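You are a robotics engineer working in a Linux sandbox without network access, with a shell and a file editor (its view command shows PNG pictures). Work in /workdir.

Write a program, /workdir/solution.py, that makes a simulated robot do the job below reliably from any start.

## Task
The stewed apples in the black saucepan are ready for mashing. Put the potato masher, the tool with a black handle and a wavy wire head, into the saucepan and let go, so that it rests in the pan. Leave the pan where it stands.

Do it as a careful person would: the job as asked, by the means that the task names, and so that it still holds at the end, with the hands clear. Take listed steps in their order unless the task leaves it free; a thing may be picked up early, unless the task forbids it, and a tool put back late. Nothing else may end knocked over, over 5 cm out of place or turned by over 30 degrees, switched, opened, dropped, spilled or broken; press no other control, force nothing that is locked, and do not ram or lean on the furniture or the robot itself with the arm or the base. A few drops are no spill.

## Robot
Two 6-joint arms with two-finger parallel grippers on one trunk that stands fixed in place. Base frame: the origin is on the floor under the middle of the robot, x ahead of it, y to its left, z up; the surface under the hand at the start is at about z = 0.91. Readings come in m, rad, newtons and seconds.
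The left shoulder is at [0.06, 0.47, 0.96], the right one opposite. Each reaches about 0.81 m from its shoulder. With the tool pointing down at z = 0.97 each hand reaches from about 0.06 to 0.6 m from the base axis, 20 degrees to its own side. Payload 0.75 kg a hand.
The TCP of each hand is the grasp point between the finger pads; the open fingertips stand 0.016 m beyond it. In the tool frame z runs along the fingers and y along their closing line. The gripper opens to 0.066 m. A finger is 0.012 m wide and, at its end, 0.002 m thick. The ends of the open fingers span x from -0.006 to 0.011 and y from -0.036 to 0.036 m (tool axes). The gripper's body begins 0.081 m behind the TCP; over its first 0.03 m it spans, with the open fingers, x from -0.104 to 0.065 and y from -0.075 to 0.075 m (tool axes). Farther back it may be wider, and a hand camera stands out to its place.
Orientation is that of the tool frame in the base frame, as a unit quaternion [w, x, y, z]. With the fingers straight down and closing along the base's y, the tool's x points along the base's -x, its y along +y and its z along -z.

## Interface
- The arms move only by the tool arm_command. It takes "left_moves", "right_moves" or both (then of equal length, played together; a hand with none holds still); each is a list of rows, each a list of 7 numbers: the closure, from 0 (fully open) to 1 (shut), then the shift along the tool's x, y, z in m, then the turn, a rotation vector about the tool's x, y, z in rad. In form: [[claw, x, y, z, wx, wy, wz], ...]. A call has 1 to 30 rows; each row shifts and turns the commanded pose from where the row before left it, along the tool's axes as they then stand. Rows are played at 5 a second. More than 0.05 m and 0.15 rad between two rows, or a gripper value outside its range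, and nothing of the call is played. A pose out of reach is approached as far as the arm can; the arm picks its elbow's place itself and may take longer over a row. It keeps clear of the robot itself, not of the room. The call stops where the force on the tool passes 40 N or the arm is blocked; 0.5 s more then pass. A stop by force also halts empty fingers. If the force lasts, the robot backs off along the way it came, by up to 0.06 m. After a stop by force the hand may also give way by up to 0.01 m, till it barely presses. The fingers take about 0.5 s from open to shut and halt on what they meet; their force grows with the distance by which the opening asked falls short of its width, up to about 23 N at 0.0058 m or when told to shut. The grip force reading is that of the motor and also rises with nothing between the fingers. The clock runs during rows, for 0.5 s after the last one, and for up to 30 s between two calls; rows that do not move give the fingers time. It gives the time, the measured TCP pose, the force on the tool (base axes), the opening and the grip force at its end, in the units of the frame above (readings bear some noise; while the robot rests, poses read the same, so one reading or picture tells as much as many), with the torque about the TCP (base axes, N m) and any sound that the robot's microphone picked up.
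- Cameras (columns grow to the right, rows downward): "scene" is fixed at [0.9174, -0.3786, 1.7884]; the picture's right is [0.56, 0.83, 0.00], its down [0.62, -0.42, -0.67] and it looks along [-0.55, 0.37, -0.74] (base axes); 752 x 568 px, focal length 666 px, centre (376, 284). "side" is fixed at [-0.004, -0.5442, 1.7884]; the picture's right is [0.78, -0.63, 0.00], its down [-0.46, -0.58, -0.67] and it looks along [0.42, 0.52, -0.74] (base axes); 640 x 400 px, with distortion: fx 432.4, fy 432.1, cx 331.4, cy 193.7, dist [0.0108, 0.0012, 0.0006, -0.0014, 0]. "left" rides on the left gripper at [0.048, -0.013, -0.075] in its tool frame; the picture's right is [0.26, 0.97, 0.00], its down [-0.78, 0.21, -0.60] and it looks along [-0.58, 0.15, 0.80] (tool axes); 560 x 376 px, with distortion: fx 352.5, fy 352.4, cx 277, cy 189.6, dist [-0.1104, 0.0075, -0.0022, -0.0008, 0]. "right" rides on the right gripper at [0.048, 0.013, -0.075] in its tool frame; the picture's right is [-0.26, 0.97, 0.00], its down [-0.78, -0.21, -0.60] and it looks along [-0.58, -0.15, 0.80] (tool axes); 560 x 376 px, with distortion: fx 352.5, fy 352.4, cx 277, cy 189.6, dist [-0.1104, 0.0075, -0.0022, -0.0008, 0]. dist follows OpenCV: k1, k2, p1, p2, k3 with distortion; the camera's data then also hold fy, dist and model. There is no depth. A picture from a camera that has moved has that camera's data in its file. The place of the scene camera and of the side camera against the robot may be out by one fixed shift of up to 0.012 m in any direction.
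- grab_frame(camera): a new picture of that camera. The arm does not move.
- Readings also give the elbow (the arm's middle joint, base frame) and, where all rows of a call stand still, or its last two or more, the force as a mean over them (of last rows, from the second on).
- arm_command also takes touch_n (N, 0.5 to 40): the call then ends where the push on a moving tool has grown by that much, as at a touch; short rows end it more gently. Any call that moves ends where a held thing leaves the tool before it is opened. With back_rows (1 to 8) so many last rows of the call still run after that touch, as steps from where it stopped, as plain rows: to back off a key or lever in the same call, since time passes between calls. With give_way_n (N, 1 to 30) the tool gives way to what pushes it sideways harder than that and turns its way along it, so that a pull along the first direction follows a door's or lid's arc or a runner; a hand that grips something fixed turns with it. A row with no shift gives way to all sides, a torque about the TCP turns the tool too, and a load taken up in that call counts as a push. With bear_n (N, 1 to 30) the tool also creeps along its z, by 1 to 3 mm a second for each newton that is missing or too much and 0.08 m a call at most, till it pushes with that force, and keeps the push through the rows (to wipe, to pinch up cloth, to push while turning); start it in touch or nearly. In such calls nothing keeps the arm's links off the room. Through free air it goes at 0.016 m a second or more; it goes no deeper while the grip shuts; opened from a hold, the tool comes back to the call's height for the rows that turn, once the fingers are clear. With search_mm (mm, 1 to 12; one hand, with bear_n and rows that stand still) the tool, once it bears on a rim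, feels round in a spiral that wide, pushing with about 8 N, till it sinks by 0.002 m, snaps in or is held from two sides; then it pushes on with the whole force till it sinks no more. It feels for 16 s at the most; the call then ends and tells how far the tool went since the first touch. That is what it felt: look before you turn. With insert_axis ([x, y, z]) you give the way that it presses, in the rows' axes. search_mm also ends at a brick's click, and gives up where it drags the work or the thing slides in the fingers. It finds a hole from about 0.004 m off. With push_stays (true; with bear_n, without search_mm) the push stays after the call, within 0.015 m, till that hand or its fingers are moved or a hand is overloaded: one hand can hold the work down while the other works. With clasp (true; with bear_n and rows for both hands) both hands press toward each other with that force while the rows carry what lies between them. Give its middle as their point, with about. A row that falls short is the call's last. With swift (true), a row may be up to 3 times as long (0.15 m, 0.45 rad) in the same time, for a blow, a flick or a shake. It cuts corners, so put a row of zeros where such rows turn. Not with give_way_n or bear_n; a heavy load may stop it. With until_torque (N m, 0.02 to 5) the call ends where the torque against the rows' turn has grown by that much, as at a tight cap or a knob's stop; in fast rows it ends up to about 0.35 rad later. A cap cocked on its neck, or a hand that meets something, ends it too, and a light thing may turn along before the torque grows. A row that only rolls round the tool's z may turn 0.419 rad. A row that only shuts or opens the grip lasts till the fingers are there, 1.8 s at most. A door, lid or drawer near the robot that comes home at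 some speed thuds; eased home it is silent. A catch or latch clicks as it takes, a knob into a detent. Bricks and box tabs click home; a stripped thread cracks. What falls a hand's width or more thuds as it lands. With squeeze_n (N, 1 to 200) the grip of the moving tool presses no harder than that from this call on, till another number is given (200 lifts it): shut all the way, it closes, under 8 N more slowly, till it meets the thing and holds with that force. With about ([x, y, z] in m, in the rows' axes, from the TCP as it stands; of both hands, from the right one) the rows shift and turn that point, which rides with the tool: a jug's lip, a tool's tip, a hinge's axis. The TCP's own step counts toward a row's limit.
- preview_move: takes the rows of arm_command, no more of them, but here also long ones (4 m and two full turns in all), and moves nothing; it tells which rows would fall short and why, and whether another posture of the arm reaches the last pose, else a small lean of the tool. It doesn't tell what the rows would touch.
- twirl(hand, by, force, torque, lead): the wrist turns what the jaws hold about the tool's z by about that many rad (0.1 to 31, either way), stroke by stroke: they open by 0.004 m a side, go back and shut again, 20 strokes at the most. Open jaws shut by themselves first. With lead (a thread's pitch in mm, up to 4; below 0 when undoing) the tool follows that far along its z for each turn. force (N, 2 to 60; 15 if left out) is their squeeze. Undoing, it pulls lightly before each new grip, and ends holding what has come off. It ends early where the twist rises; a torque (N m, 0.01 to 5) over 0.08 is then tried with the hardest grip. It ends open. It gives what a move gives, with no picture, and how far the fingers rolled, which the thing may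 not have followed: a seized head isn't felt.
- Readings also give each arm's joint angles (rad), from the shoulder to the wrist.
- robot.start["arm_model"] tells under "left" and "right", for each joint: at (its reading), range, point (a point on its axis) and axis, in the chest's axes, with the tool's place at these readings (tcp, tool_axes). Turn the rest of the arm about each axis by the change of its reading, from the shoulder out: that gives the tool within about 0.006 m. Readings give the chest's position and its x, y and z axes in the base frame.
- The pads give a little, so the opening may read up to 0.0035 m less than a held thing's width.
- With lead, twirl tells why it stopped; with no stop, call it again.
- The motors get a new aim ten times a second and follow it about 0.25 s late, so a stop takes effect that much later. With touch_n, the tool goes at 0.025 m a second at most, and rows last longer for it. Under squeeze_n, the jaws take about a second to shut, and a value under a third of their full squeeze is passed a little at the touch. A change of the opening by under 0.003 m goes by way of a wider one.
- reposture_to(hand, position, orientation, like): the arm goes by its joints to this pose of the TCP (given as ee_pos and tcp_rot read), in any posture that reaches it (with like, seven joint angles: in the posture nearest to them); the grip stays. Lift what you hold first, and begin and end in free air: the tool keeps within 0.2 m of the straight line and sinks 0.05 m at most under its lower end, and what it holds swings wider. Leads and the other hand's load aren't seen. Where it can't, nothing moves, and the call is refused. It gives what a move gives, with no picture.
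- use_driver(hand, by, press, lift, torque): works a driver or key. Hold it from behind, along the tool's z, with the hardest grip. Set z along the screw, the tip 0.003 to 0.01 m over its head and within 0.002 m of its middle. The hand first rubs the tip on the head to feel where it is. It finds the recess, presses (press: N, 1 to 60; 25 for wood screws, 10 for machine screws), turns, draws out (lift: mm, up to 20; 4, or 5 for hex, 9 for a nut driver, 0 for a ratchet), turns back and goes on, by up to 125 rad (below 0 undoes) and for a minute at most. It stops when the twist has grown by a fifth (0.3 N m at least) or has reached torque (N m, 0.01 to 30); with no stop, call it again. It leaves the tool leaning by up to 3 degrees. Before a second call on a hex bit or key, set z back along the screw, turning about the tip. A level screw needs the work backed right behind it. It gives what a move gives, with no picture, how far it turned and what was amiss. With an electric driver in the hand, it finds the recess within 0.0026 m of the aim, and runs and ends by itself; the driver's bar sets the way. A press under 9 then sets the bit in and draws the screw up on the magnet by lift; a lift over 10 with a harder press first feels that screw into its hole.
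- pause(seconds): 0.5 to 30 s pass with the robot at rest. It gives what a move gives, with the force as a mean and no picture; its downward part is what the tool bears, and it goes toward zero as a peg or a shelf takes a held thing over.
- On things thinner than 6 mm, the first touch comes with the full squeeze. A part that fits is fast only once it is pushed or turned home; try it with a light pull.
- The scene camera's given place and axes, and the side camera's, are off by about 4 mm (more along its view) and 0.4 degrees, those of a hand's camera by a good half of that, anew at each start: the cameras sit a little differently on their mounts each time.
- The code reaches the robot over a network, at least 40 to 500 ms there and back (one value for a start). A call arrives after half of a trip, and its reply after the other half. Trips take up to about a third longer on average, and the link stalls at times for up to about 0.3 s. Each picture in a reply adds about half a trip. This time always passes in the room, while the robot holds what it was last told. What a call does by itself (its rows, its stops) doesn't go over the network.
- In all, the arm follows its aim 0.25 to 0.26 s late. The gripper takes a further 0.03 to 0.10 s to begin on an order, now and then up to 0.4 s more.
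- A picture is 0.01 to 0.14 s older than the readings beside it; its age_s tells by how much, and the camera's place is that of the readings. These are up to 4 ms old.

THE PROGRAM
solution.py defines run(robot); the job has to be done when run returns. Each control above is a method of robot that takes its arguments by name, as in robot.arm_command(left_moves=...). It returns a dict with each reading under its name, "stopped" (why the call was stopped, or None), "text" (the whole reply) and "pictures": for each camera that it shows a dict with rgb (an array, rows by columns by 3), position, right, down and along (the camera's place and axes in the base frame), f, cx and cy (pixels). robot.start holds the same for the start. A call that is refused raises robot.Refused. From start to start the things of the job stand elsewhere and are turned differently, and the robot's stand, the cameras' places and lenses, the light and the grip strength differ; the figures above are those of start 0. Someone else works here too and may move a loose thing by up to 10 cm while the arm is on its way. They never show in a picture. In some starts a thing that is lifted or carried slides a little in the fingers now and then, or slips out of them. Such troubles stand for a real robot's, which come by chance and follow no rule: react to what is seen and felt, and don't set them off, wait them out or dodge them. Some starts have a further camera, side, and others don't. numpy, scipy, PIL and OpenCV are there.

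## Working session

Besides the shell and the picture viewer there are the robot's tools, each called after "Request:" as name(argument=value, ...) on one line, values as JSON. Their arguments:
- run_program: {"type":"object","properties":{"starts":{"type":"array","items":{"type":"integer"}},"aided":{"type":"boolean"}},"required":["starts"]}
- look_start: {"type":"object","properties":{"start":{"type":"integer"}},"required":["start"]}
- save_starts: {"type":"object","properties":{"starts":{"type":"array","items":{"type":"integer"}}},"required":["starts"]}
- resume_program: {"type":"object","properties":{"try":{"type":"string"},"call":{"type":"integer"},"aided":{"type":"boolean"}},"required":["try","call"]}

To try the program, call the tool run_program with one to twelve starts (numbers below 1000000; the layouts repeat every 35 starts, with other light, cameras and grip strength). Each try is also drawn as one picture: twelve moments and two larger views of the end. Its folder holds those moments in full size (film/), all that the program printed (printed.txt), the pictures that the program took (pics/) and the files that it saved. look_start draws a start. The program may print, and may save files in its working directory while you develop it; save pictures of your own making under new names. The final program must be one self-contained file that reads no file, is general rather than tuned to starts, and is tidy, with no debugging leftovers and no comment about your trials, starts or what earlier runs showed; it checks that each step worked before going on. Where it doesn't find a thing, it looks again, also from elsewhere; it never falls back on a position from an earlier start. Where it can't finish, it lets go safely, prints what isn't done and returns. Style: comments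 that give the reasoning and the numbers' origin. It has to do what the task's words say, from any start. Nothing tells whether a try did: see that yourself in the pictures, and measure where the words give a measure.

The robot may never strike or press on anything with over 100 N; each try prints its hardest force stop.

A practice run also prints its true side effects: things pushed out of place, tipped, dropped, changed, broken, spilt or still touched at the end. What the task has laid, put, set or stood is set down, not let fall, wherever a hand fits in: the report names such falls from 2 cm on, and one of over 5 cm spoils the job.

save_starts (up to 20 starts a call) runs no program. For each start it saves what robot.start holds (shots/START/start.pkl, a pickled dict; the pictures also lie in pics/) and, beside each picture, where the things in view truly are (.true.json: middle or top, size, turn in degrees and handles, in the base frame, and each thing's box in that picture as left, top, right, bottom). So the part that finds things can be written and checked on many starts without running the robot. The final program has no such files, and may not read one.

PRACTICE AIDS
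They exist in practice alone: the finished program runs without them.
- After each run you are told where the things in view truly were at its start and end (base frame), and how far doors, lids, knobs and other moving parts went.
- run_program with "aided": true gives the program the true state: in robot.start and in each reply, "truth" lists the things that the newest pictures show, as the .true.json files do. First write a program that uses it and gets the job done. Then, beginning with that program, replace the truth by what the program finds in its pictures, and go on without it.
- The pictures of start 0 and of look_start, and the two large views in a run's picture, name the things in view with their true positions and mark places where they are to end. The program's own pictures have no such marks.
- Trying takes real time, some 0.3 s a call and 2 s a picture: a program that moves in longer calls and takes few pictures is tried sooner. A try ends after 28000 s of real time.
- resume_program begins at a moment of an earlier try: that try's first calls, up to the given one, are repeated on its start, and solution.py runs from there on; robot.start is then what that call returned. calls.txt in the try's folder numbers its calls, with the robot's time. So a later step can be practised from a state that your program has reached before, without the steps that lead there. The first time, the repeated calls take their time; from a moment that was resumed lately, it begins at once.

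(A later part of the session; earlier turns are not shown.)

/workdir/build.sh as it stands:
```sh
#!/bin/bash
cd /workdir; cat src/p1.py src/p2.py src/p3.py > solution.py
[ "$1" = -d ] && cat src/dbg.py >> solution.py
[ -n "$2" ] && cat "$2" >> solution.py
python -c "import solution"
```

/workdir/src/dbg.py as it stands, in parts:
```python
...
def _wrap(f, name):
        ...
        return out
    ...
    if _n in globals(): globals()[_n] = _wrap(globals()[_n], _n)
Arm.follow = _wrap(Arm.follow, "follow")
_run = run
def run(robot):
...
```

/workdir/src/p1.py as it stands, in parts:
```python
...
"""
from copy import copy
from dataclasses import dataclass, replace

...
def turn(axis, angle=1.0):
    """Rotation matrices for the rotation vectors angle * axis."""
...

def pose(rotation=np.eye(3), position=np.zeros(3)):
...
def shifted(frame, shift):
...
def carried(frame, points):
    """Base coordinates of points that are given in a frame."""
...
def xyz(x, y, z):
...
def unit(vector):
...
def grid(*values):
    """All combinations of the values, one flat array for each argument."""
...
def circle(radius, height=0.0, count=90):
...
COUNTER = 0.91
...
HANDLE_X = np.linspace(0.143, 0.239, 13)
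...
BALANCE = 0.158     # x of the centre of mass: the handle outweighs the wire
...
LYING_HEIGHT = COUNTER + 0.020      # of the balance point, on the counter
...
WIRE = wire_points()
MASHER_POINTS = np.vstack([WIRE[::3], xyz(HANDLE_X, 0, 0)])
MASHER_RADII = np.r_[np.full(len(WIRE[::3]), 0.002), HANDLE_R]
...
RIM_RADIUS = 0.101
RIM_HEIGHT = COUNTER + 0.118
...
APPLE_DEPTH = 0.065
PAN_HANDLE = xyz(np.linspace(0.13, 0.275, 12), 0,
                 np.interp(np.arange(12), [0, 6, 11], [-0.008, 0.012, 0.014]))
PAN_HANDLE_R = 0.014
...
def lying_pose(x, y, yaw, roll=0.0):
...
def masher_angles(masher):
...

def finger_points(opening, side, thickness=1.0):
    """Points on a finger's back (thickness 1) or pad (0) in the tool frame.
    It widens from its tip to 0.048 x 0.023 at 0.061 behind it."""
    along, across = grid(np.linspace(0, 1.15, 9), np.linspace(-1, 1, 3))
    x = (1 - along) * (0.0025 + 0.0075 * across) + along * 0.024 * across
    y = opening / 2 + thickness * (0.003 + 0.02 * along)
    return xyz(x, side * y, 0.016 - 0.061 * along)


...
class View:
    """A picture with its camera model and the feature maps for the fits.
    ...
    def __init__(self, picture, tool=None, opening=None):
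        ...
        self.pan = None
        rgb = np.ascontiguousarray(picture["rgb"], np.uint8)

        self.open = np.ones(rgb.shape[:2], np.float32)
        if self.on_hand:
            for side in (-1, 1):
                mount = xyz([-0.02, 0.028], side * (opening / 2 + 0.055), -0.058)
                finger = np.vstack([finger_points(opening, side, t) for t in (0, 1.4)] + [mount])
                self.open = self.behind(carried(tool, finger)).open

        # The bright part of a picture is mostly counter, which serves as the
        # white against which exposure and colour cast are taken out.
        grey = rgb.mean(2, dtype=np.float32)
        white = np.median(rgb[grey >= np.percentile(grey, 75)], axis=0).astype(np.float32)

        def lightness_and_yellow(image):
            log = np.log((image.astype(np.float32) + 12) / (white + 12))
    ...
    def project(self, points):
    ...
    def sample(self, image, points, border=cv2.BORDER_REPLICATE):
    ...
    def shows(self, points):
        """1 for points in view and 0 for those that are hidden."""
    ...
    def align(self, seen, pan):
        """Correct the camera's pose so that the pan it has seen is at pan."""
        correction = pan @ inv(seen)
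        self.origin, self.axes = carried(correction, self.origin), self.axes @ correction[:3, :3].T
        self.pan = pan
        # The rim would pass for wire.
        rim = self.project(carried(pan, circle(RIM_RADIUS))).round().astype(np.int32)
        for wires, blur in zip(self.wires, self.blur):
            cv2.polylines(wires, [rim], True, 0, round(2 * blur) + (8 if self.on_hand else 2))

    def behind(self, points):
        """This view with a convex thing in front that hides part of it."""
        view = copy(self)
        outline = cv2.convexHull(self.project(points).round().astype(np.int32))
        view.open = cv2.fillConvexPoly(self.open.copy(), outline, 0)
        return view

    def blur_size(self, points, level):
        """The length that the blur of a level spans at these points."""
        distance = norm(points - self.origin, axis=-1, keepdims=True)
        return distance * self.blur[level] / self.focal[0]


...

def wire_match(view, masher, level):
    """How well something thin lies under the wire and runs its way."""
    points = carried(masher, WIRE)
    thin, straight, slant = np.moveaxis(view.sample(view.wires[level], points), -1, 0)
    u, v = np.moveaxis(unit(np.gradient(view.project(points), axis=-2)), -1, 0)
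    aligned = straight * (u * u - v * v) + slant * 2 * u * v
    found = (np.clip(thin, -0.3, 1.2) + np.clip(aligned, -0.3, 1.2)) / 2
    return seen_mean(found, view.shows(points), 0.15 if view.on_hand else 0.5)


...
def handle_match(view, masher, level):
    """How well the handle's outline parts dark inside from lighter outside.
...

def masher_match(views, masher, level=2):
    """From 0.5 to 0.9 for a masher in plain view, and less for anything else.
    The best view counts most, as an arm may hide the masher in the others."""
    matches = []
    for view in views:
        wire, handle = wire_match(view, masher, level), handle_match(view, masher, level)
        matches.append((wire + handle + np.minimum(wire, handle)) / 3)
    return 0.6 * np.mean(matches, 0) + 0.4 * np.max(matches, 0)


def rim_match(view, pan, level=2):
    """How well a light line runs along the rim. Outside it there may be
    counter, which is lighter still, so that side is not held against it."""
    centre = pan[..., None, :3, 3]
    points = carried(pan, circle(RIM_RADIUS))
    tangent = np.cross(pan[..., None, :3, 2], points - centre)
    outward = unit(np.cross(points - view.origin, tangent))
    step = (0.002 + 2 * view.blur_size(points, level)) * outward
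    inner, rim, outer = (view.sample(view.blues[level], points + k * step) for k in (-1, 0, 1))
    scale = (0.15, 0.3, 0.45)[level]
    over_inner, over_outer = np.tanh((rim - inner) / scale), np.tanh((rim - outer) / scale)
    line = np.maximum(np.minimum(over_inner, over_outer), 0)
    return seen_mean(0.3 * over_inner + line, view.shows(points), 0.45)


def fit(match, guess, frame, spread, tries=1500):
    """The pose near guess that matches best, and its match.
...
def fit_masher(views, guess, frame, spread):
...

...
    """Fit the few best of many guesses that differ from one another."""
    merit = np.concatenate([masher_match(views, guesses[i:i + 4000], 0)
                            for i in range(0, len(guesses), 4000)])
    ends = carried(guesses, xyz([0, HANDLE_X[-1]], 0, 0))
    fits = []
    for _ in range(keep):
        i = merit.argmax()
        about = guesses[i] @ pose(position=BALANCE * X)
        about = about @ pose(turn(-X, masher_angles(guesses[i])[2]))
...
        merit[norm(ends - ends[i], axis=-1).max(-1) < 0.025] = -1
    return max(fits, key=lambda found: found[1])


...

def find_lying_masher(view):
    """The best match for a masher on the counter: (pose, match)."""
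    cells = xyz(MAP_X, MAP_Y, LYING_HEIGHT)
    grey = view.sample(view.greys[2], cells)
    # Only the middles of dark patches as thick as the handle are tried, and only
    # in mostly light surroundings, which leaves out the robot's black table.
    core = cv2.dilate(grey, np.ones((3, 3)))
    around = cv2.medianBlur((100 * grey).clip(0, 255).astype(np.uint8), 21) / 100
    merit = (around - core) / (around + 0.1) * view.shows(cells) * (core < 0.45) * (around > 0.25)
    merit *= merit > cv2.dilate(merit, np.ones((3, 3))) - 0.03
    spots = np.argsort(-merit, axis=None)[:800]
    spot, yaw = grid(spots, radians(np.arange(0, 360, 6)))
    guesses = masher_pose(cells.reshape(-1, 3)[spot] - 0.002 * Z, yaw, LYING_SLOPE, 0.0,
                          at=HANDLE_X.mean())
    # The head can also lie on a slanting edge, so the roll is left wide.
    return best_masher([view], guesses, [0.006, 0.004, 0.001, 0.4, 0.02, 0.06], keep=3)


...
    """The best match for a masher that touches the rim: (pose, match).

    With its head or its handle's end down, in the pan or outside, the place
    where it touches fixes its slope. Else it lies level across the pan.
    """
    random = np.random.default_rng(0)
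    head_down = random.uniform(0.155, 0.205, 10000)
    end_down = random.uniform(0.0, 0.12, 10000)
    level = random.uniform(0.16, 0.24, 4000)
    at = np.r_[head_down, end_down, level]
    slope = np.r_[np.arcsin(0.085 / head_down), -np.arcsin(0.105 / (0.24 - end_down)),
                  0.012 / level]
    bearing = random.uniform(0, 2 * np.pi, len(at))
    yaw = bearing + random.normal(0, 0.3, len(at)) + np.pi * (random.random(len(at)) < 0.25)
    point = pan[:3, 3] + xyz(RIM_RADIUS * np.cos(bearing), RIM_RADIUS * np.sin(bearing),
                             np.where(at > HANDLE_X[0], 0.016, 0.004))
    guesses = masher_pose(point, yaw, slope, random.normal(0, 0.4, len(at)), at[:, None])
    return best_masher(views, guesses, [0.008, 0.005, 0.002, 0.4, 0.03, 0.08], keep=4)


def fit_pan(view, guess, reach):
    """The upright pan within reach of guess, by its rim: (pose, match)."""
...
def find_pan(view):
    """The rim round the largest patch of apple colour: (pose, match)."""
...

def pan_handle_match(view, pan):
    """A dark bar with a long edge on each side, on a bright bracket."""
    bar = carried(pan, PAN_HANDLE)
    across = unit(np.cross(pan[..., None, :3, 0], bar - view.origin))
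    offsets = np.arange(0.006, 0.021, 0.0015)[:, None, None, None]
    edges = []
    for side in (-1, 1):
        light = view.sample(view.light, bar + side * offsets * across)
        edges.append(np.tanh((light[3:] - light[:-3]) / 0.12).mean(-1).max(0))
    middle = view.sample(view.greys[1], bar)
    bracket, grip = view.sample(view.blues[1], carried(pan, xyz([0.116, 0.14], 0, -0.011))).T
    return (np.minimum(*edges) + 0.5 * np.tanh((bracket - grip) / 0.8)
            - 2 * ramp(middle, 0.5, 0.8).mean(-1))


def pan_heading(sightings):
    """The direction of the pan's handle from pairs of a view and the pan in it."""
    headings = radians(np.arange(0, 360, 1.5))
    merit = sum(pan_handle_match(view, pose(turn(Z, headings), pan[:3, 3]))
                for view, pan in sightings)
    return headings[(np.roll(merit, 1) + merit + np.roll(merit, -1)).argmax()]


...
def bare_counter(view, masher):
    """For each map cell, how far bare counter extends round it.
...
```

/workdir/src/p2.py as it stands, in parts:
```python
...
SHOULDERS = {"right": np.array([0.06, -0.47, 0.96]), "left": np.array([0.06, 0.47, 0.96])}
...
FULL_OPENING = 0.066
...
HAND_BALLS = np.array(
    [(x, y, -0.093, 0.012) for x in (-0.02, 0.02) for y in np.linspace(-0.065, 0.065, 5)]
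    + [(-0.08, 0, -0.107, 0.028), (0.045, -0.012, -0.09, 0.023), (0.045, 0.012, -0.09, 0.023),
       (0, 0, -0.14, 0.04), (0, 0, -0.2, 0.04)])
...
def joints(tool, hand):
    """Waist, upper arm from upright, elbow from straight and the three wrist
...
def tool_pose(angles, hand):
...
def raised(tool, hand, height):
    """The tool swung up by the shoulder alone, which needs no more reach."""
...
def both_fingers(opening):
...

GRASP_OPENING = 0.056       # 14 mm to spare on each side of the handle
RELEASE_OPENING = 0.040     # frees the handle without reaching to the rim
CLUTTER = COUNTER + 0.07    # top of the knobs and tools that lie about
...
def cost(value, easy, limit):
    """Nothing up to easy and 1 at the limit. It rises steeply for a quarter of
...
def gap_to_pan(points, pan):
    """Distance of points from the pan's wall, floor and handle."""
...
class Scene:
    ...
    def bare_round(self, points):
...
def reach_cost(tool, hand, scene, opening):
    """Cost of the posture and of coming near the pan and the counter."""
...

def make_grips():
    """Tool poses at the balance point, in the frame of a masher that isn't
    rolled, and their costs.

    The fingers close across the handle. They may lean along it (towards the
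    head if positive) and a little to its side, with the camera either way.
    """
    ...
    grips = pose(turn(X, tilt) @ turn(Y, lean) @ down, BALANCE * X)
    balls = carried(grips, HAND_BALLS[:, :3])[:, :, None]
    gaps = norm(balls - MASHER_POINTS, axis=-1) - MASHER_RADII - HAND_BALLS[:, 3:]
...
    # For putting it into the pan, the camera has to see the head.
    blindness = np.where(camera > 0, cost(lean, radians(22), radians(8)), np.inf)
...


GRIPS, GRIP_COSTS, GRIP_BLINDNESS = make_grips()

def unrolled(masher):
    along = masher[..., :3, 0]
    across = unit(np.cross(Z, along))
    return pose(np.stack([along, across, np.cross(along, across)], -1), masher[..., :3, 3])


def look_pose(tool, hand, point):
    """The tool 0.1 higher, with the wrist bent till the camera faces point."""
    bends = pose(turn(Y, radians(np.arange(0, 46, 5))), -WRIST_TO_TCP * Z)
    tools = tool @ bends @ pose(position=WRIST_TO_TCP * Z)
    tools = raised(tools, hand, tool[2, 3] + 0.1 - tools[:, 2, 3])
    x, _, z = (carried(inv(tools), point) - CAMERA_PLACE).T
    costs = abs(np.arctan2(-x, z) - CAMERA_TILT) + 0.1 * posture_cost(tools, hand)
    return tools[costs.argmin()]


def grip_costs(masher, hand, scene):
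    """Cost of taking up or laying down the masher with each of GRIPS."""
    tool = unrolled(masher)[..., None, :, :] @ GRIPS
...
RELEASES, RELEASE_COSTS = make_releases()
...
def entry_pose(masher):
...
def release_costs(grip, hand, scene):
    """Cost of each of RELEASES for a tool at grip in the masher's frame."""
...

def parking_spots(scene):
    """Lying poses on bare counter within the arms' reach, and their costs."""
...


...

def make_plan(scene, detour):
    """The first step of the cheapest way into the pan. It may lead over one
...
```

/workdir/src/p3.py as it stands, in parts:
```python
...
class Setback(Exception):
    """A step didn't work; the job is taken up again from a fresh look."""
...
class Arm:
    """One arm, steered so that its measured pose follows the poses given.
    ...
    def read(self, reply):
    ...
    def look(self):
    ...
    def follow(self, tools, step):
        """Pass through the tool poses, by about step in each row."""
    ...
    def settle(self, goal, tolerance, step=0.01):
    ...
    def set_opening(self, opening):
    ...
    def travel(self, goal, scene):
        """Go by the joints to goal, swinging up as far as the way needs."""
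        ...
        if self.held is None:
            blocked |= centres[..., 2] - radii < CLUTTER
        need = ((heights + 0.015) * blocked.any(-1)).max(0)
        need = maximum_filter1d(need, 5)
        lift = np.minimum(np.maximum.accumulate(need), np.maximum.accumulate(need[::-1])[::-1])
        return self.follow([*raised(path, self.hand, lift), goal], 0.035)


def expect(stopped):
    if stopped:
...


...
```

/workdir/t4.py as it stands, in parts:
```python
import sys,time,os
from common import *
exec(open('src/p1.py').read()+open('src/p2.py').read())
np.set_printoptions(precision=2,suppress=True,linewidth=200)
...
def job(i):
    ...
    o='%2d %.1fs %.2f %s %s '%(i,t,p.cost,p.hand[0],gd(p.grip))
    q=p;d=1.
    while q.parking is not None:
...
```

```bash
cd /workdir; python - <<'EOF'
s=open('src/p1.py').read()
i=s.index('def pan_handle_match');j=s.index('def pan_heading')
s=s[:i]+'''def pan_handle_match(view, pan):
    """How well a long edge runs along each side of the pan's handle. The
    inside is mostly darker, though against the black table not always."""
    bar = carried(pan, PAN_HANDLE)
    across = unit(np.cross(pan[..., None, :3, 0], bar - view.origin))
    offsets = np.arange(0.004, 0.019, 0.002)[:, None, None, None]
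    light = np.array([view.sample(view.light, bar + side * offsets * across) for side in (-1, 1)])
    edges = (np.tanh((light[:, 2:] - light[:, :-2]) / 0.15) * view.shows(bar)).mean(-1)
    return edges.max(1).min(0) + abs(edges).max(1).min(0)


'''+s[j:]
s=s.replace('''PAN_HANDLE = xyz(np.linspace(0.13, 0.275, 12), 0,
                 np.interp(np.arange(12), [0, 6, 11], [-0.008, 0.012, 0.014]))''','''PAN_HANDLE = xyz(np.linspace(0.13, 0.28, 31), 0,
                 np.interp(np.arange(31), [0, 16, 30], [-0.008, 0.012, 0.014]))''')
s=s.replace("    found = (np.clip(thin, -0.3, 1.2) + np.clip(aligned, -0.3, 1.2)) / 2\n","    found = both(np.clip(thin, -0.3, 1.2), np.clip(aligned, -0.3, 1.2))\n")
i=s.index('def masher_match');j=s.index('def rim_match')
s=s[:i]+'''def masher_match(views, masher, level=2):
    """From 0.5 to 0.9 for a masher in plain view, and less for anything else.
    The best two views count, as it may be hidden in the others."""
    matches = np.sort([both(wire_match(view, masher, level), handle_match(view, masher, level))
                       for view in views], axis=0)[-2:]
    return 0.3 * matches[0] + 0.7 * matches[-1]


'''+s[j:]
s=s.replace('def wire_match(','''def both(first, second):
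    """A mean of two cues in which the weaker counts double."""
    return (first + second + np.minimum(first, second)) / 3


def wire_match(''')
i=s.index('    def behind');j=s.index('    def blur_size')
s=s[:i]+'''    def hide(self, points):
        """Leave out the part of the picture that a convex thing takes up."""
        outline = cv2.convexHull(self.project(points).round().astype(np.int32))
        cv2.fillConvexPoly(self.open, outline, 0)

'''+s[j:]
s=s.replace("self.open = self.behind(carried(tool, finger)).open","self.hide(carried(tool, finger))").replace("from copy import copy\n","")
s=s.replace("        # The rim would pass for wire.\n","""        # The pan's handle would pass for the masher's, and its rim for wire.
        self.hide(carried(pan, (PAN_HANDLE[:, None] + circle(PAN_HANDLE_R + 0.004, count=8)).reshape(-1, 3)))
""")
s=s.replace('''def best_masher(views, guesses, spread, keep):
    """Fit the few best of many guesses that differ from one another."""''','''def best_mashers(views, guesses, spread, keep):
    """Fit the few best of many guesses that differ from one another."""''').replace("best_masher(","best_mashers(")
s=s.replace('''        about = guesses[i] @ pose(position=BALANCE * X)
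        about = about @ pose(turn(-X, masher_angles(guesses[i])[2]))
        fits.append(fit_masher(views, guesses[i], about, spread))
        merit[norm(ends - ends[i], axis=-1).max(-1) < 0.025] = -1
    return max(fits, key=lambda found: found[1])''','''        fits.append(fit_masher(views, guesses[i], balance_frame(guesses[i]), spread)[0])
        merit[norm(ends - ends[i], axis=-1).max(-1) < 0.025] = -1
    return fits''')
s=s.replace('''def find_lying_masher(view):
    """The best match for a masher on the counter: (pose, match)."""''','''def mashers_on_counter(view):
    """The likeliest poses of a masher that lies on the counter."""''')
s=s.replace('''def find_masher_at_rim(views, pan):
    """The best match for a masher that touches the rim: (pose, match).''','''def mashers_at_rim(views, pan):
    """The likeliest poses of a masher that touches the rim.''')
s=s.replace('''def finger_points(''','''def unrolled(masher):
    """The masher's frame, turned about its axis till its y is level."""
    along = masher[..., :3, 0]
    across = unit(np.cross(Z, along))
    return pose(np.stack([along, across, np.cross(along, across)], -1), masher[..., :3, 3])


def balance_frame(masher):
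    return unrolled(masher) @ pose(position=BALANCE * X)


def apart(masher, other):
    """How far the head or the handle's end lies from that of the other pose."""
    ends = xyz([0, HANDLE_X[-1]], 0, 0)
    return norm(carried(masher, ends) - carried(other, ends), axis=-1).max(-1)


def finger_points(''')
s=s.replace("    ends = carried(guesses, xyz([0, HANDLE_X[-1]], 0, 0))\n","").replace("norm(ends - ends[i], axis=-1).max(-1) < 0.025","apart(guesses, guesses[i]) < 0.025")
s=s.replace("import dataclass, replace","import dataclass")
open('src/p1.py','w').write(s)

s=open('src/p2.py').read()
i=s.index('def unrolled');j=s.index('def look_pose')
s=s[:i]+s[j:]
i=s.index('def parking_spots');j=s.index('def make_plan')
s=s[:i]+'''def rests_in(masher, pan):
    """Whether the head is down in the pan and the balance point inside the rim."""
    head, balance = carried(inv(pan) @ masher, xyz([0, BALANCE], 0, 0))
    return head[2] < -0.04 and norm(head[:2]) < RIM_RADIUS and norm(balance[:2]) < RIM_RADIUS


def parking_costs(spots, scene):
    """Lying poses should be on bare counter, off the pan and not far away."""
    points = carried(spots, MASHER_POINTS)
    # Taken at the rim's height, the gap also keeps it from under the pan's handle.
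    points[..., 2] = RIM_HEIGHT
    way = carried(spots, BALANCE * X) - carried(scene.masher, BALANCE * X)
    return (cost((scene.bare_round(points) - MASHER_RADII).min(-1), 0.04, 0.01)
            + cost((gap_to_pan(points, scene.pan) - MASHER_RADII).min(-1), 0.06, 0.03)
            + 0.5 * norm(way, axis=-1))


def parking_spots(scene):
    """The usable lying poses within the arms' reach, and their costs."""
    spots = lying_pose(*grid(np.arange(0.25, 0.7, 0.025), np.arange(-0.5, 0.51, 0.025),
                             radians(np.arange(0, 360, 15))))
    costs = parking_costs(spots, scene)
    return spots[np.isfinite(costs)], costs[np.isfinite(costs)]


@dataclass
class Plan:
    """A grip and what to do with it: put the masher into the pan, unless a
    parking spot is given, or a tool pose to drag it to."""
    cost: float
    hand: str
    grip: np.ndarray
    parking: np.ndarray = None
    drag_to: np.ndarray = None


'''+s[j:]
s=s.replace("def make_plan(","def plan_carry(")
s+='''

def plan_drag(scene, hand):
    """Pinch the head's upper arches or the handle's end, and drag the masher
    to where its balance point can be gripped."""
    head = carried(scene.masher, WIRE[WIRE[:, 0] == 0])
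    arches = head[head[:, 2] > head[:, 2].max() - 0.02]
    yaw, pitch = grid(radians(np.arange(0, 360, 6)), radians(np.arange(18, 91, 3)))
    at_head = pose(turn(Z, yaw) @ turn(Y, np.pi / 2 + pitch), (arches.min(0) + arches.max(0)) / 2)
    # Fingers that close askew on the head swing the masher round.
    askew = np.sin(2 * (yaw - masher_angles(scene.masher)[0])) ** 2
    at_end = unrolled(scene.masher) @ shifted(GRIPS, (0.225 - BALANCE) * X)
    tools = np.concatenate([at_head, at_end])
    costs = (np.r_[0.3 + 0.5 * askew, GRIP_COSTS] + reach_cost(tools, hand, scene, FULL_OPENING)
             + crowding(inv(scene.masher) @ tools))
    tool = tools[costs.argmin()]

    # As the arm folds, an outstretched hand has to point down more.
    bearing, length, dip = grid(radians(np.arange(0, 360, 10)), [0.08, 0.12, 0.16, 0.2, 0.24],
                                radians([0, 15, 30]))
    ways = xyz(length * np.cos(bearing), length * np.sin(bearing), 0)
    spots = shifted(scene.masher, ways)
    totals = (costs.min() + dip + parking_costs(spots, scene)
              + np.min([grip_costs(spots, other, scene).min(1) for other in SHOULDERS], 0))
    gap = gap_to_pan(carried(scene.masher, MASHER_POINTS), scene.pan).min()
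    for share in (0.25, 0.5, 0.75, 1):
        goals = shifted(tool @ pose(turn(Y, share * dip)), share * ways)
        points = carried(shifted(scene.masher, share * ways), MASHER_POINTS)
        totals += reach_cost(goals, hand, scene, FULL_OPENING) / 4
        totals[gap_to_pan(points, scene.pan).min(-1) < min(gap, 0.02)] = np.inf
    return Plan(totals.min(), hand, inv(unrolled(scene.masher)) @ tool, drag_to=goals[totals.argmin()])


def make_plan(scene, detour):
    plan = plan_carry(scene, detour)
    if plan.cost > 3 + detour:
        drag = min((plan_drag(scene, hand) for hand in SHOULDERS), key=lambda plan: plan.cost)
        if drag.cost + 2 * detour < plan.cost:
            return drag
    return plan
'''
s=s.replace('''    balls = carried(grips, HAND_BALLS[:, :3])[:, :, None]
    gaps = norm(balls - MASHER_POINTS, axis=-1) - MASHER_RADII - HAND_BALLS[:, 3:]
    costs = cost(abs(tilt), 0, radians(17)) + cost(gaps.min((1, 2)), 0.02, 0.004)
''','''    costs = cost(abs(tilt), 0, radians(17)) + crowding(grips)
''').replace("def make_grips(",'''def crowding(grips):
    """Cost of the hand's body coming near the masher that it grips."""
    centres = carried(grips, HAND_BALLS[:, :3])[:, :, None]
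    gaps = norm(centres - MASHER_POINTS, axis=-1) - MASHER_RADII - HAND_BALLS[:, 3:]
    return cost(gaps.min((1, 2)), 0.02, 0.004)


def make_grips(''')
s=s.replace("GRASP_OPENING = 0.056       # 14 mm","GRASP_OPENING = 0.048       # 10 mm")
open('src/p2.py','w').write(s)

s=open('src/p3.py').read()
i=s.index('def expect')
s=s[:i]+'''    def holds(self):
        return self.held is not None and self.opening > 0.015

    def check(self, stopped):
        if self.held is not None and not self.holds():
            raise Setback("the masher slipped out of the fingers")
        if stopped:
            raise Setback(stopped)

    def let_go(self):
        """Open a little and draw the fingers straight back."""
        self.held = None
        for _ in range(3):      # a stop halts the fingers too
            if not self.set_opening(np.clip(self.opening + 0.012, RELEASE_OPENING, FULL_OPENING)):
                break
        self.follow([self.tool @ pose(position=-0.04 * Z)], 0.01)
        self.closure = 0.0


# ------------------------------------------------------------------- the job

def grasp_pose(masher, grip, opening):
    """The tool 2 mm deeper than grip, if the fingertips then clear the counter
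    by as much."""
    tool = unrolled(masher) @ grip
    counter = carried(masher, BALANCE * X)[2] - (LYING_HEIGHT - COUNTER)
    lowest = carried(tool, both_fingers(opening))[:, 2].min()
    return shifted(tool, max(counter + 0.002 - lowest, -0.002) * Z)


def by_match(found):
    return found[1]


class Job:
    def __init__(self, robot):
        self.robot = robot
        self.arms = {hand: Arm(robot, hand) for hand in SHOULDERS}
        self.cameras = [name for name in ("scene", "side") if name in robot.start["pictures"]]
        self.scene = None
        self.pans_seen = {}     # where each fixed camera last put the pan
        self.refuted = []       # poses at which a close look showed no masher
        self.released = None    # pose and hand's view after letting go in the pan

    # Looking

    def fixed_views(self):
        return {name: View(self.robot.grab_frame(camera=name)["pictures"][name])
                for name in self.cameras}

    def lookout_views(self):
        """Pictures from both hands, swept 0.3 above the counter."""
        views = {}
        for hand, inward in (("right", 1), ("left", -1)):
            arm = self.arms[hand]
            for waist in (0, 0.55, 1.1):
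                lookout = tool_pose(np.array([inward * waist, 0.1, 0.95, 0, 2.05, 0]), hand)
                arm.check(arm.follow([lookout], 0.03))
                views[hand, waist] = arm.look()
            arm.check(arm.follow([arm.home], 0.03))
        return views

    def locate(self, views):
        """The scene in these views and the masher's match; None without a pan."""
        pans = {name: find_pan(view) for name, view in views.items()}
        pans = {name: pan for name, (pan, match) in pans.items() if match > 0.28}
        if not pans:
            return None, 0
        self.pans_seen = {name: pans[name] for name in self.cameras if name in pans}
        heading = turn(Z, pan_heading([(views[name], pan) for name, pan in pans.items()]))
        pan = pose(heading, np.mean(list((self.pans_seen or pans).values()), 0)[:3, 3])
        for name, seen in pans.items():
            views[name].align(seen @ pose(heading), pan)

        views = list(views.values())
        guesses = [masher for view in views for masher in mashers_on_counter(view)]
        guesses += mashers_at_rim([view for view in views if view.pan is not None], pan)
        if self.released:
            guesses.append(self.released[0])
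            views.append(self.released[1])
        fits = [fit_masher(views, guess, balance_frame(guess), [0.005, 0.005, 0.004, 0.2, 0.03, 0.03])
                for guess in guesses]
        masher, match = max(
            ((masher, match - 0.1 * sum(apart(masher, other) < 0.02 for other in self.refuted))
             for masher, match in fits), key=by_match)
        return Scene(masher, pan, bare_counter(views[0], masher)), match

    def survey(self):
        self.scene, match = self.locate(self.fixed_views())
        if match < 0.36:
            self.scene, match = self.locate({**self.fixed_views(), **self.lookout_views()})
        if self.scene is None:
            raise Setback("the saucepan is in none of the pictures")
        if match < 0.28:
            raise Setback("the masher is in none of the pictures")

    def pan_has_moved(self):
        """Whether the fixed cameras see the rim elsewhere now; if so, follow it."""
        shifts = []
        for name, view in self.fixed_views().items():
            if name in self.pans_seen:
                before = self.pans_seen[name]
                now, match = fit_pan(view, before, 0.12)
                if match > max(0.25, rim_match(view, before) + 0.15):
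                    shifts.append((now - before)[:3, 3] * (1, 1, 0))
        if not shifts or norm(np.mean(shifts, 0)) < 0.006:
            return False
        shift = np.mean(shifts, 0)
        self.scene.pan = shifted(self.scene.pan, shift)
        self.pans_seen = {name: shifted(pan, shift) for name, pan in self.pans_seen.items()}
        return True

    def sight_pan(self, arm, view):
        """The pan as this hand finds it, tilt of the hand's own error included."""
        return fit(lambda pan, level: rim_match(view, pan, level), self.scene.pan,
                   pose(position=arm.tool[:3, 3]), [0.012, 0.012, 0.005, 0.04, 0.04, 0])

    def sight_masher(self, arm, spread, least):
        guess, view = self.scene.masher, arm.look()
        # An outstretched hand's camera looks over the masher from close by.
        if view.shows(carried(guess, MASHER_POINTS)).mean() < 0.15:
            return
        masher, match = fit_masher([view], guess, balance_frame(guess), spread)
        # Against the pan the masher stands out less.
        at_pan = gap_to_pan(carried(guess, MASHER_POINTS), self.scene.pan).min() < 0.03
        if match < least * (0.7 if at_pan else 1):
            self.refuted.append(guess)
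            raise Setback("the masher is not where it was seen")
        self.scene.masher = masher

    def sight_held(self, arm):
        """Follow the masher as it slides or pivots between the pads."""
        guess, view = arm.tool @ arm.held, arm.look()
        along = guess[:3, 0]
        normal = unit(np.cross(along, arm.tool[:3, 1]))
        frame = pose(np.c_[along, np.cross(normal, along), normal], arm.tool[:3, 3])
        masher, match = fit_masher([view], guess, frame, [0.006, 0.0015, 0.003, 0.1, 0.08, 0.02])
        if match > masher_match([view], guess) + 0.05:
            arm.held = inv(arm.tool) @ masher

    # Handling

    def choose_release(self, grip, hand, near=None, within=1.0):
        costs = release_costs(grip, hand, self.scene)
        releases = self.scene.pan @ RELEASES
        if near is not None:
            costs += cost(apart(releases, near), 0, within)
        if not np.isfinite(costs.min()):
            raise Setback("held like this, the masher can't be set into the pan")
        return releases[costs.argmin()]

    def measure_pan(self, arm, grip):
        """Look at the pan from just above the release. This is done first, as
        the masher in the fingers will hide most of the rim."""
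        tool = self.choose_release(grip, arm.hand) @ grip @ pose(position=-0.04 * Z)
        arm.check(arm.travel(raised(tool, arm.hand, 0.07), self.scene))
        if self.pan_has_moved():
            raise Setback("the saucepan has been moved")
        pan, match = self.sight_pan(arm, arm.look())
        if match > 0.28:
            self.scene.pan = pan

    def close_on(self, arm, grip, opening):
        """Come down on the masher in steps, each aimed by a new picture."""
        scene = self.scene
        tool = unrolled(scene.masher) @ grip
        middle = (tool[:3, 3] + carried(scene.masher, 0.125 * X)) / 2
        arm.check(arm.travel(look_pose(tool, arm.hand, middle), scene))
        self.sight_masher(arm, [0.014, 0.014, 0.006, 0.2, 0.06, 0.07], 0.4)
        tool = grasp_pose(scene.masher, grip, opening)
        arm.check(arm.follow([raised(tool, arm.hand, 0.07), raised(tool, arm.hand, 0.03)], 0.02))
        self.sight_masher(arm, [0.005, 0.005, 0.004, 0.08, 0.03, 0.03], 0.18)
        arm.closure = 1 - opening / FULL_OPENING
        tool = grasp_pose(scene.masher, grip, opening)
        arm.settle(tool, 0.003, 0.005)
        if norm(arm.tool[:3, 3] - tool[:3, 3]) > 0.009:
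            raise Setback("the fingers didn't get round the masher")
        arm.check(arm.set_opening(0))

    def lift(self, arm):
        """Up by 0.04, and away from the pan's wall if that is near."""
        ways = np.vstack([np.zeros(3), circle(0.025, count=12)])
        tools = shifted(raised(arm.tool, arm.hand, 0.04), ways)
        gaps = gap_to_pan(carried(tools @ arm.held, MASHER_POINTS), self.scene.pan) - MASHER_RADII
        return arm.follow([tools[np.minimum(gaps.min(-1), 0.015).argmax()]], 0.01)

    def take(self, arm, grip):
        self.close_on(arm, grip, GRASP_OPENING)
        # The handle is 0.029 thick; the pads give, and it may sit behind them.
        if not 0.02 < arm.opening < 0.034:
            raise Setback("the fingers missed the handle")
        held = inv(arm.tool) @ self.scene.masher
        arm.held = shifted(held, -carried(held, BALANCE * X)[1] * Y)    # the fingers centre it
        arm.check(self.lift(arm))
        self.sight_held(arm)

    def drag(self, arm, grip, goal):
        self.close_on(arm, grip, FULL_OPENING)
        if arm.opening < 0.0005:
            raise Setback("the fingers missed the masher")
        goal = shifted(goal, (arm.tool[2, 3] + 0.012 - goal[2, 3]) * Z)
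        arm.check(arm.follow([shifted(arm.tool, 0.012 * Z), goal, shifted(goal, -0.008 * Z)], 0.01))
        arm.let_go()

    def park(self, arm, spot):
        arm.check(arm.travel(raised(spot @ inv(arm.held), arm.hand, 0.04), self.scene))
        self.sight_held(arm)
        tool = spot @ inv(arm.held)
        arm.check(arm.follow([raised(tool, arm.hand, 0.02)], 0.01))
        # A stop by force here is the counter, so it is as good as arriving.
        arm.settle(raised(tool, arm.hand, 0.006), 0.003, 0.005)
        arm.let_go()

    def put_in(self, arm):
        release = None
        for _ in range(3):
            release = self.choose_release(inv(arm.held), arm.hand, release)
            entry = entry_pose(release) @ inv(arm.held)
            arm.check(arm.travel(raised(entry, arm.hand, 0.1), self.scene))
            self.sight_held(arm)
            if not self.pan_has_moved():
                break
        release = self.choose_release(inv(arm.held), arm.hand, release, 0.05)
        entry = entry_pose(release) @ inv(arm.held)
        arm.check(arm.follow([raised(entry, arm.hand, 0.07), entry], 0.015))
        if norm(arm.tool[:3, 3] - entry[:3, 3]) > 0.02:
            raise Setback("something is in the way into the pan")
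        self.sight_held(arm)
        release = self.choose_release(inv(arm.held), arm.hand, release, 0.03)
        arm.check(arm.settle(release @ inv(arm.held), 0.004, 0.007))
        if not rests_in(arm.tool @ arm.held, self.scene.pan):
            raise Setback("the masher didn't get far enough into the pan")
        arm.let_go()
        arm.check(arm.follow([raised(arm.tool, arm.hand, 0.07)], 0.015))
        self.released = release, arm.look()

    def recover(self, arm):
        """Get the hand empty and back to where it started."""
        if arm.holds():
            self.lift(arm)
            spots, costs = parking_spots(self.scene)
            costs += reach_cost(spots @ inv(arm.held), arm.hand, self.scene, RELEASE_OPENING)
            with suppress(Setback):
                self.park(arm, spots[costs.argmin()] if np.isfinite(costs).any() else self.scene.masher)
        if arm.closure > 0:
            arm.let_go()
        for _ in range(3):
            if norm(arm.tool[:3, 3] - arm.home[:3, 3]) > 0.05:
                arm.travel(arm.home, self.scene)

    def step(self, detour):
        """Look, then handle the masher once. True when it is seen in the pan."""
        self.survey()
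        if self.released and rests_in(self.scene.masher, self.scene.pan):
            return True
        self.released = None
        plan = make_plan(self.scene, detour)
        if not np.isfinite(plan.cost):
            self.refuted.append(self.scene.masher)
            raise Setback("no hand can grip the masher where it lies")
        arm = self.arms[plan.hand]
        if plan.drag_to is not None:
            self.drag(arm, plan.grip, plan.drag_to)
        elif plan.parking is not None:
            self.take(arm, plan.grip)
            self.park(arm, plan.parking @ inv(unrolled(self.scene.masher)) @ self.scene.masher)
        else:
            self.measure_pan(arm, plan.grip)
            self.take(arm, plan.grip)
            self.put_in(arm)
        return False


def run(robot):
    job = Job(robot)
    for count in range(10):
        try:
            # Detours get dearer each round, so that they come to an end.
            if job.step(detour=1 + 0.2 * count):
                print("Done: the masher rests in the saucepan.")
                return
        except (Setback, robot.Refused) as setback:
            print(f"Trying again: {setback}")
        for arm in job.arms.values():
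            job.recover(arm)
    print("Not done: the masher was not seen resting in the saucepan. The hands are empty.")
'''
s=s.replace("        return self.follow([*raised(path, self.hand, lift), goal], 0.035)\n\n\n","        return self.follow([*raised(path, self.hand, lift), goal], 0.035)\n\n")
s=s.replace('''            blocked |= centres[..., 2] - radii < CLUTTER
''','''            # The masher counts as a ball round each of five points on its axis.
            for point, radius in zip(carried(scene.masher, xyz(np.linspace(0, 0.24, 5), 0, 0)),
                                     (0.06, 0.06, 0.05, 0.045, 0.045)):
                blocked |= norm(centres - point, axis=-1) - radii < radius
''')
open('src/p3.py','w').write(s)
s=open('src/p1.py').read().replace("from dataclasses","from contextlib import suppress\nfrom dataclasses");open('src/p1.py','w').write(s)
s=open('src/dbg.py').read().replace('Arm.follow = _wrap(Arm.follow, "follow")','Arm.follow = _wrap(Arm.follow, "follow")\nfor _n in ("locate", "choose_release", "pan_has_moved"): setattr(Job, _n, _wrap(getattr(Job, _n), _n))');open('src/dbg.py','w').write(s)
s=open('t4.py').read().replace("from common import *","from common import *\nfrom dataclasses import replace").replace("    q=p;d=1.","    if p.drag_to is not None: return o+'drag %s %s %s'%(p.grip[:3,3],p.drag_to[:3,3],joints(unrolled(sc.masher)@p.grip,p.hand)),None\n    q=p;d=1.");open('t4.py','w').write(s)
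EOF
./build.sh -d; python -c "
from t4 import *
for i in (5,24,32,9):print(job(i)[0])"
```

```text
 5 2.0s 1.95 r ( -5 48  1) drag [-0.   -0.01  0.02] [ 0.4  -0.13  0.96] [ 0.57  0.91  0.83  0.08  0.56 -0.1 ]
24 1.7s 3.65 r (-50  0 -1) park [ 0.48 -0.27]  -90 -> 0.92 r ( 22 -0  1) rel 0.92 ang [-180.   29.  -40.] gap 2
32 1.0s inf r (-50 -16 -1) rel 2.58 ang [12. 28. 20.] gap 0
 9 1.3s 3.25 r ( -2 -8  1) park [ 0.45 -0.07]  105 -> 1.48 l ( 30 -8  1) rel 0.89 ang [104.  30. -30.] gap 2
```

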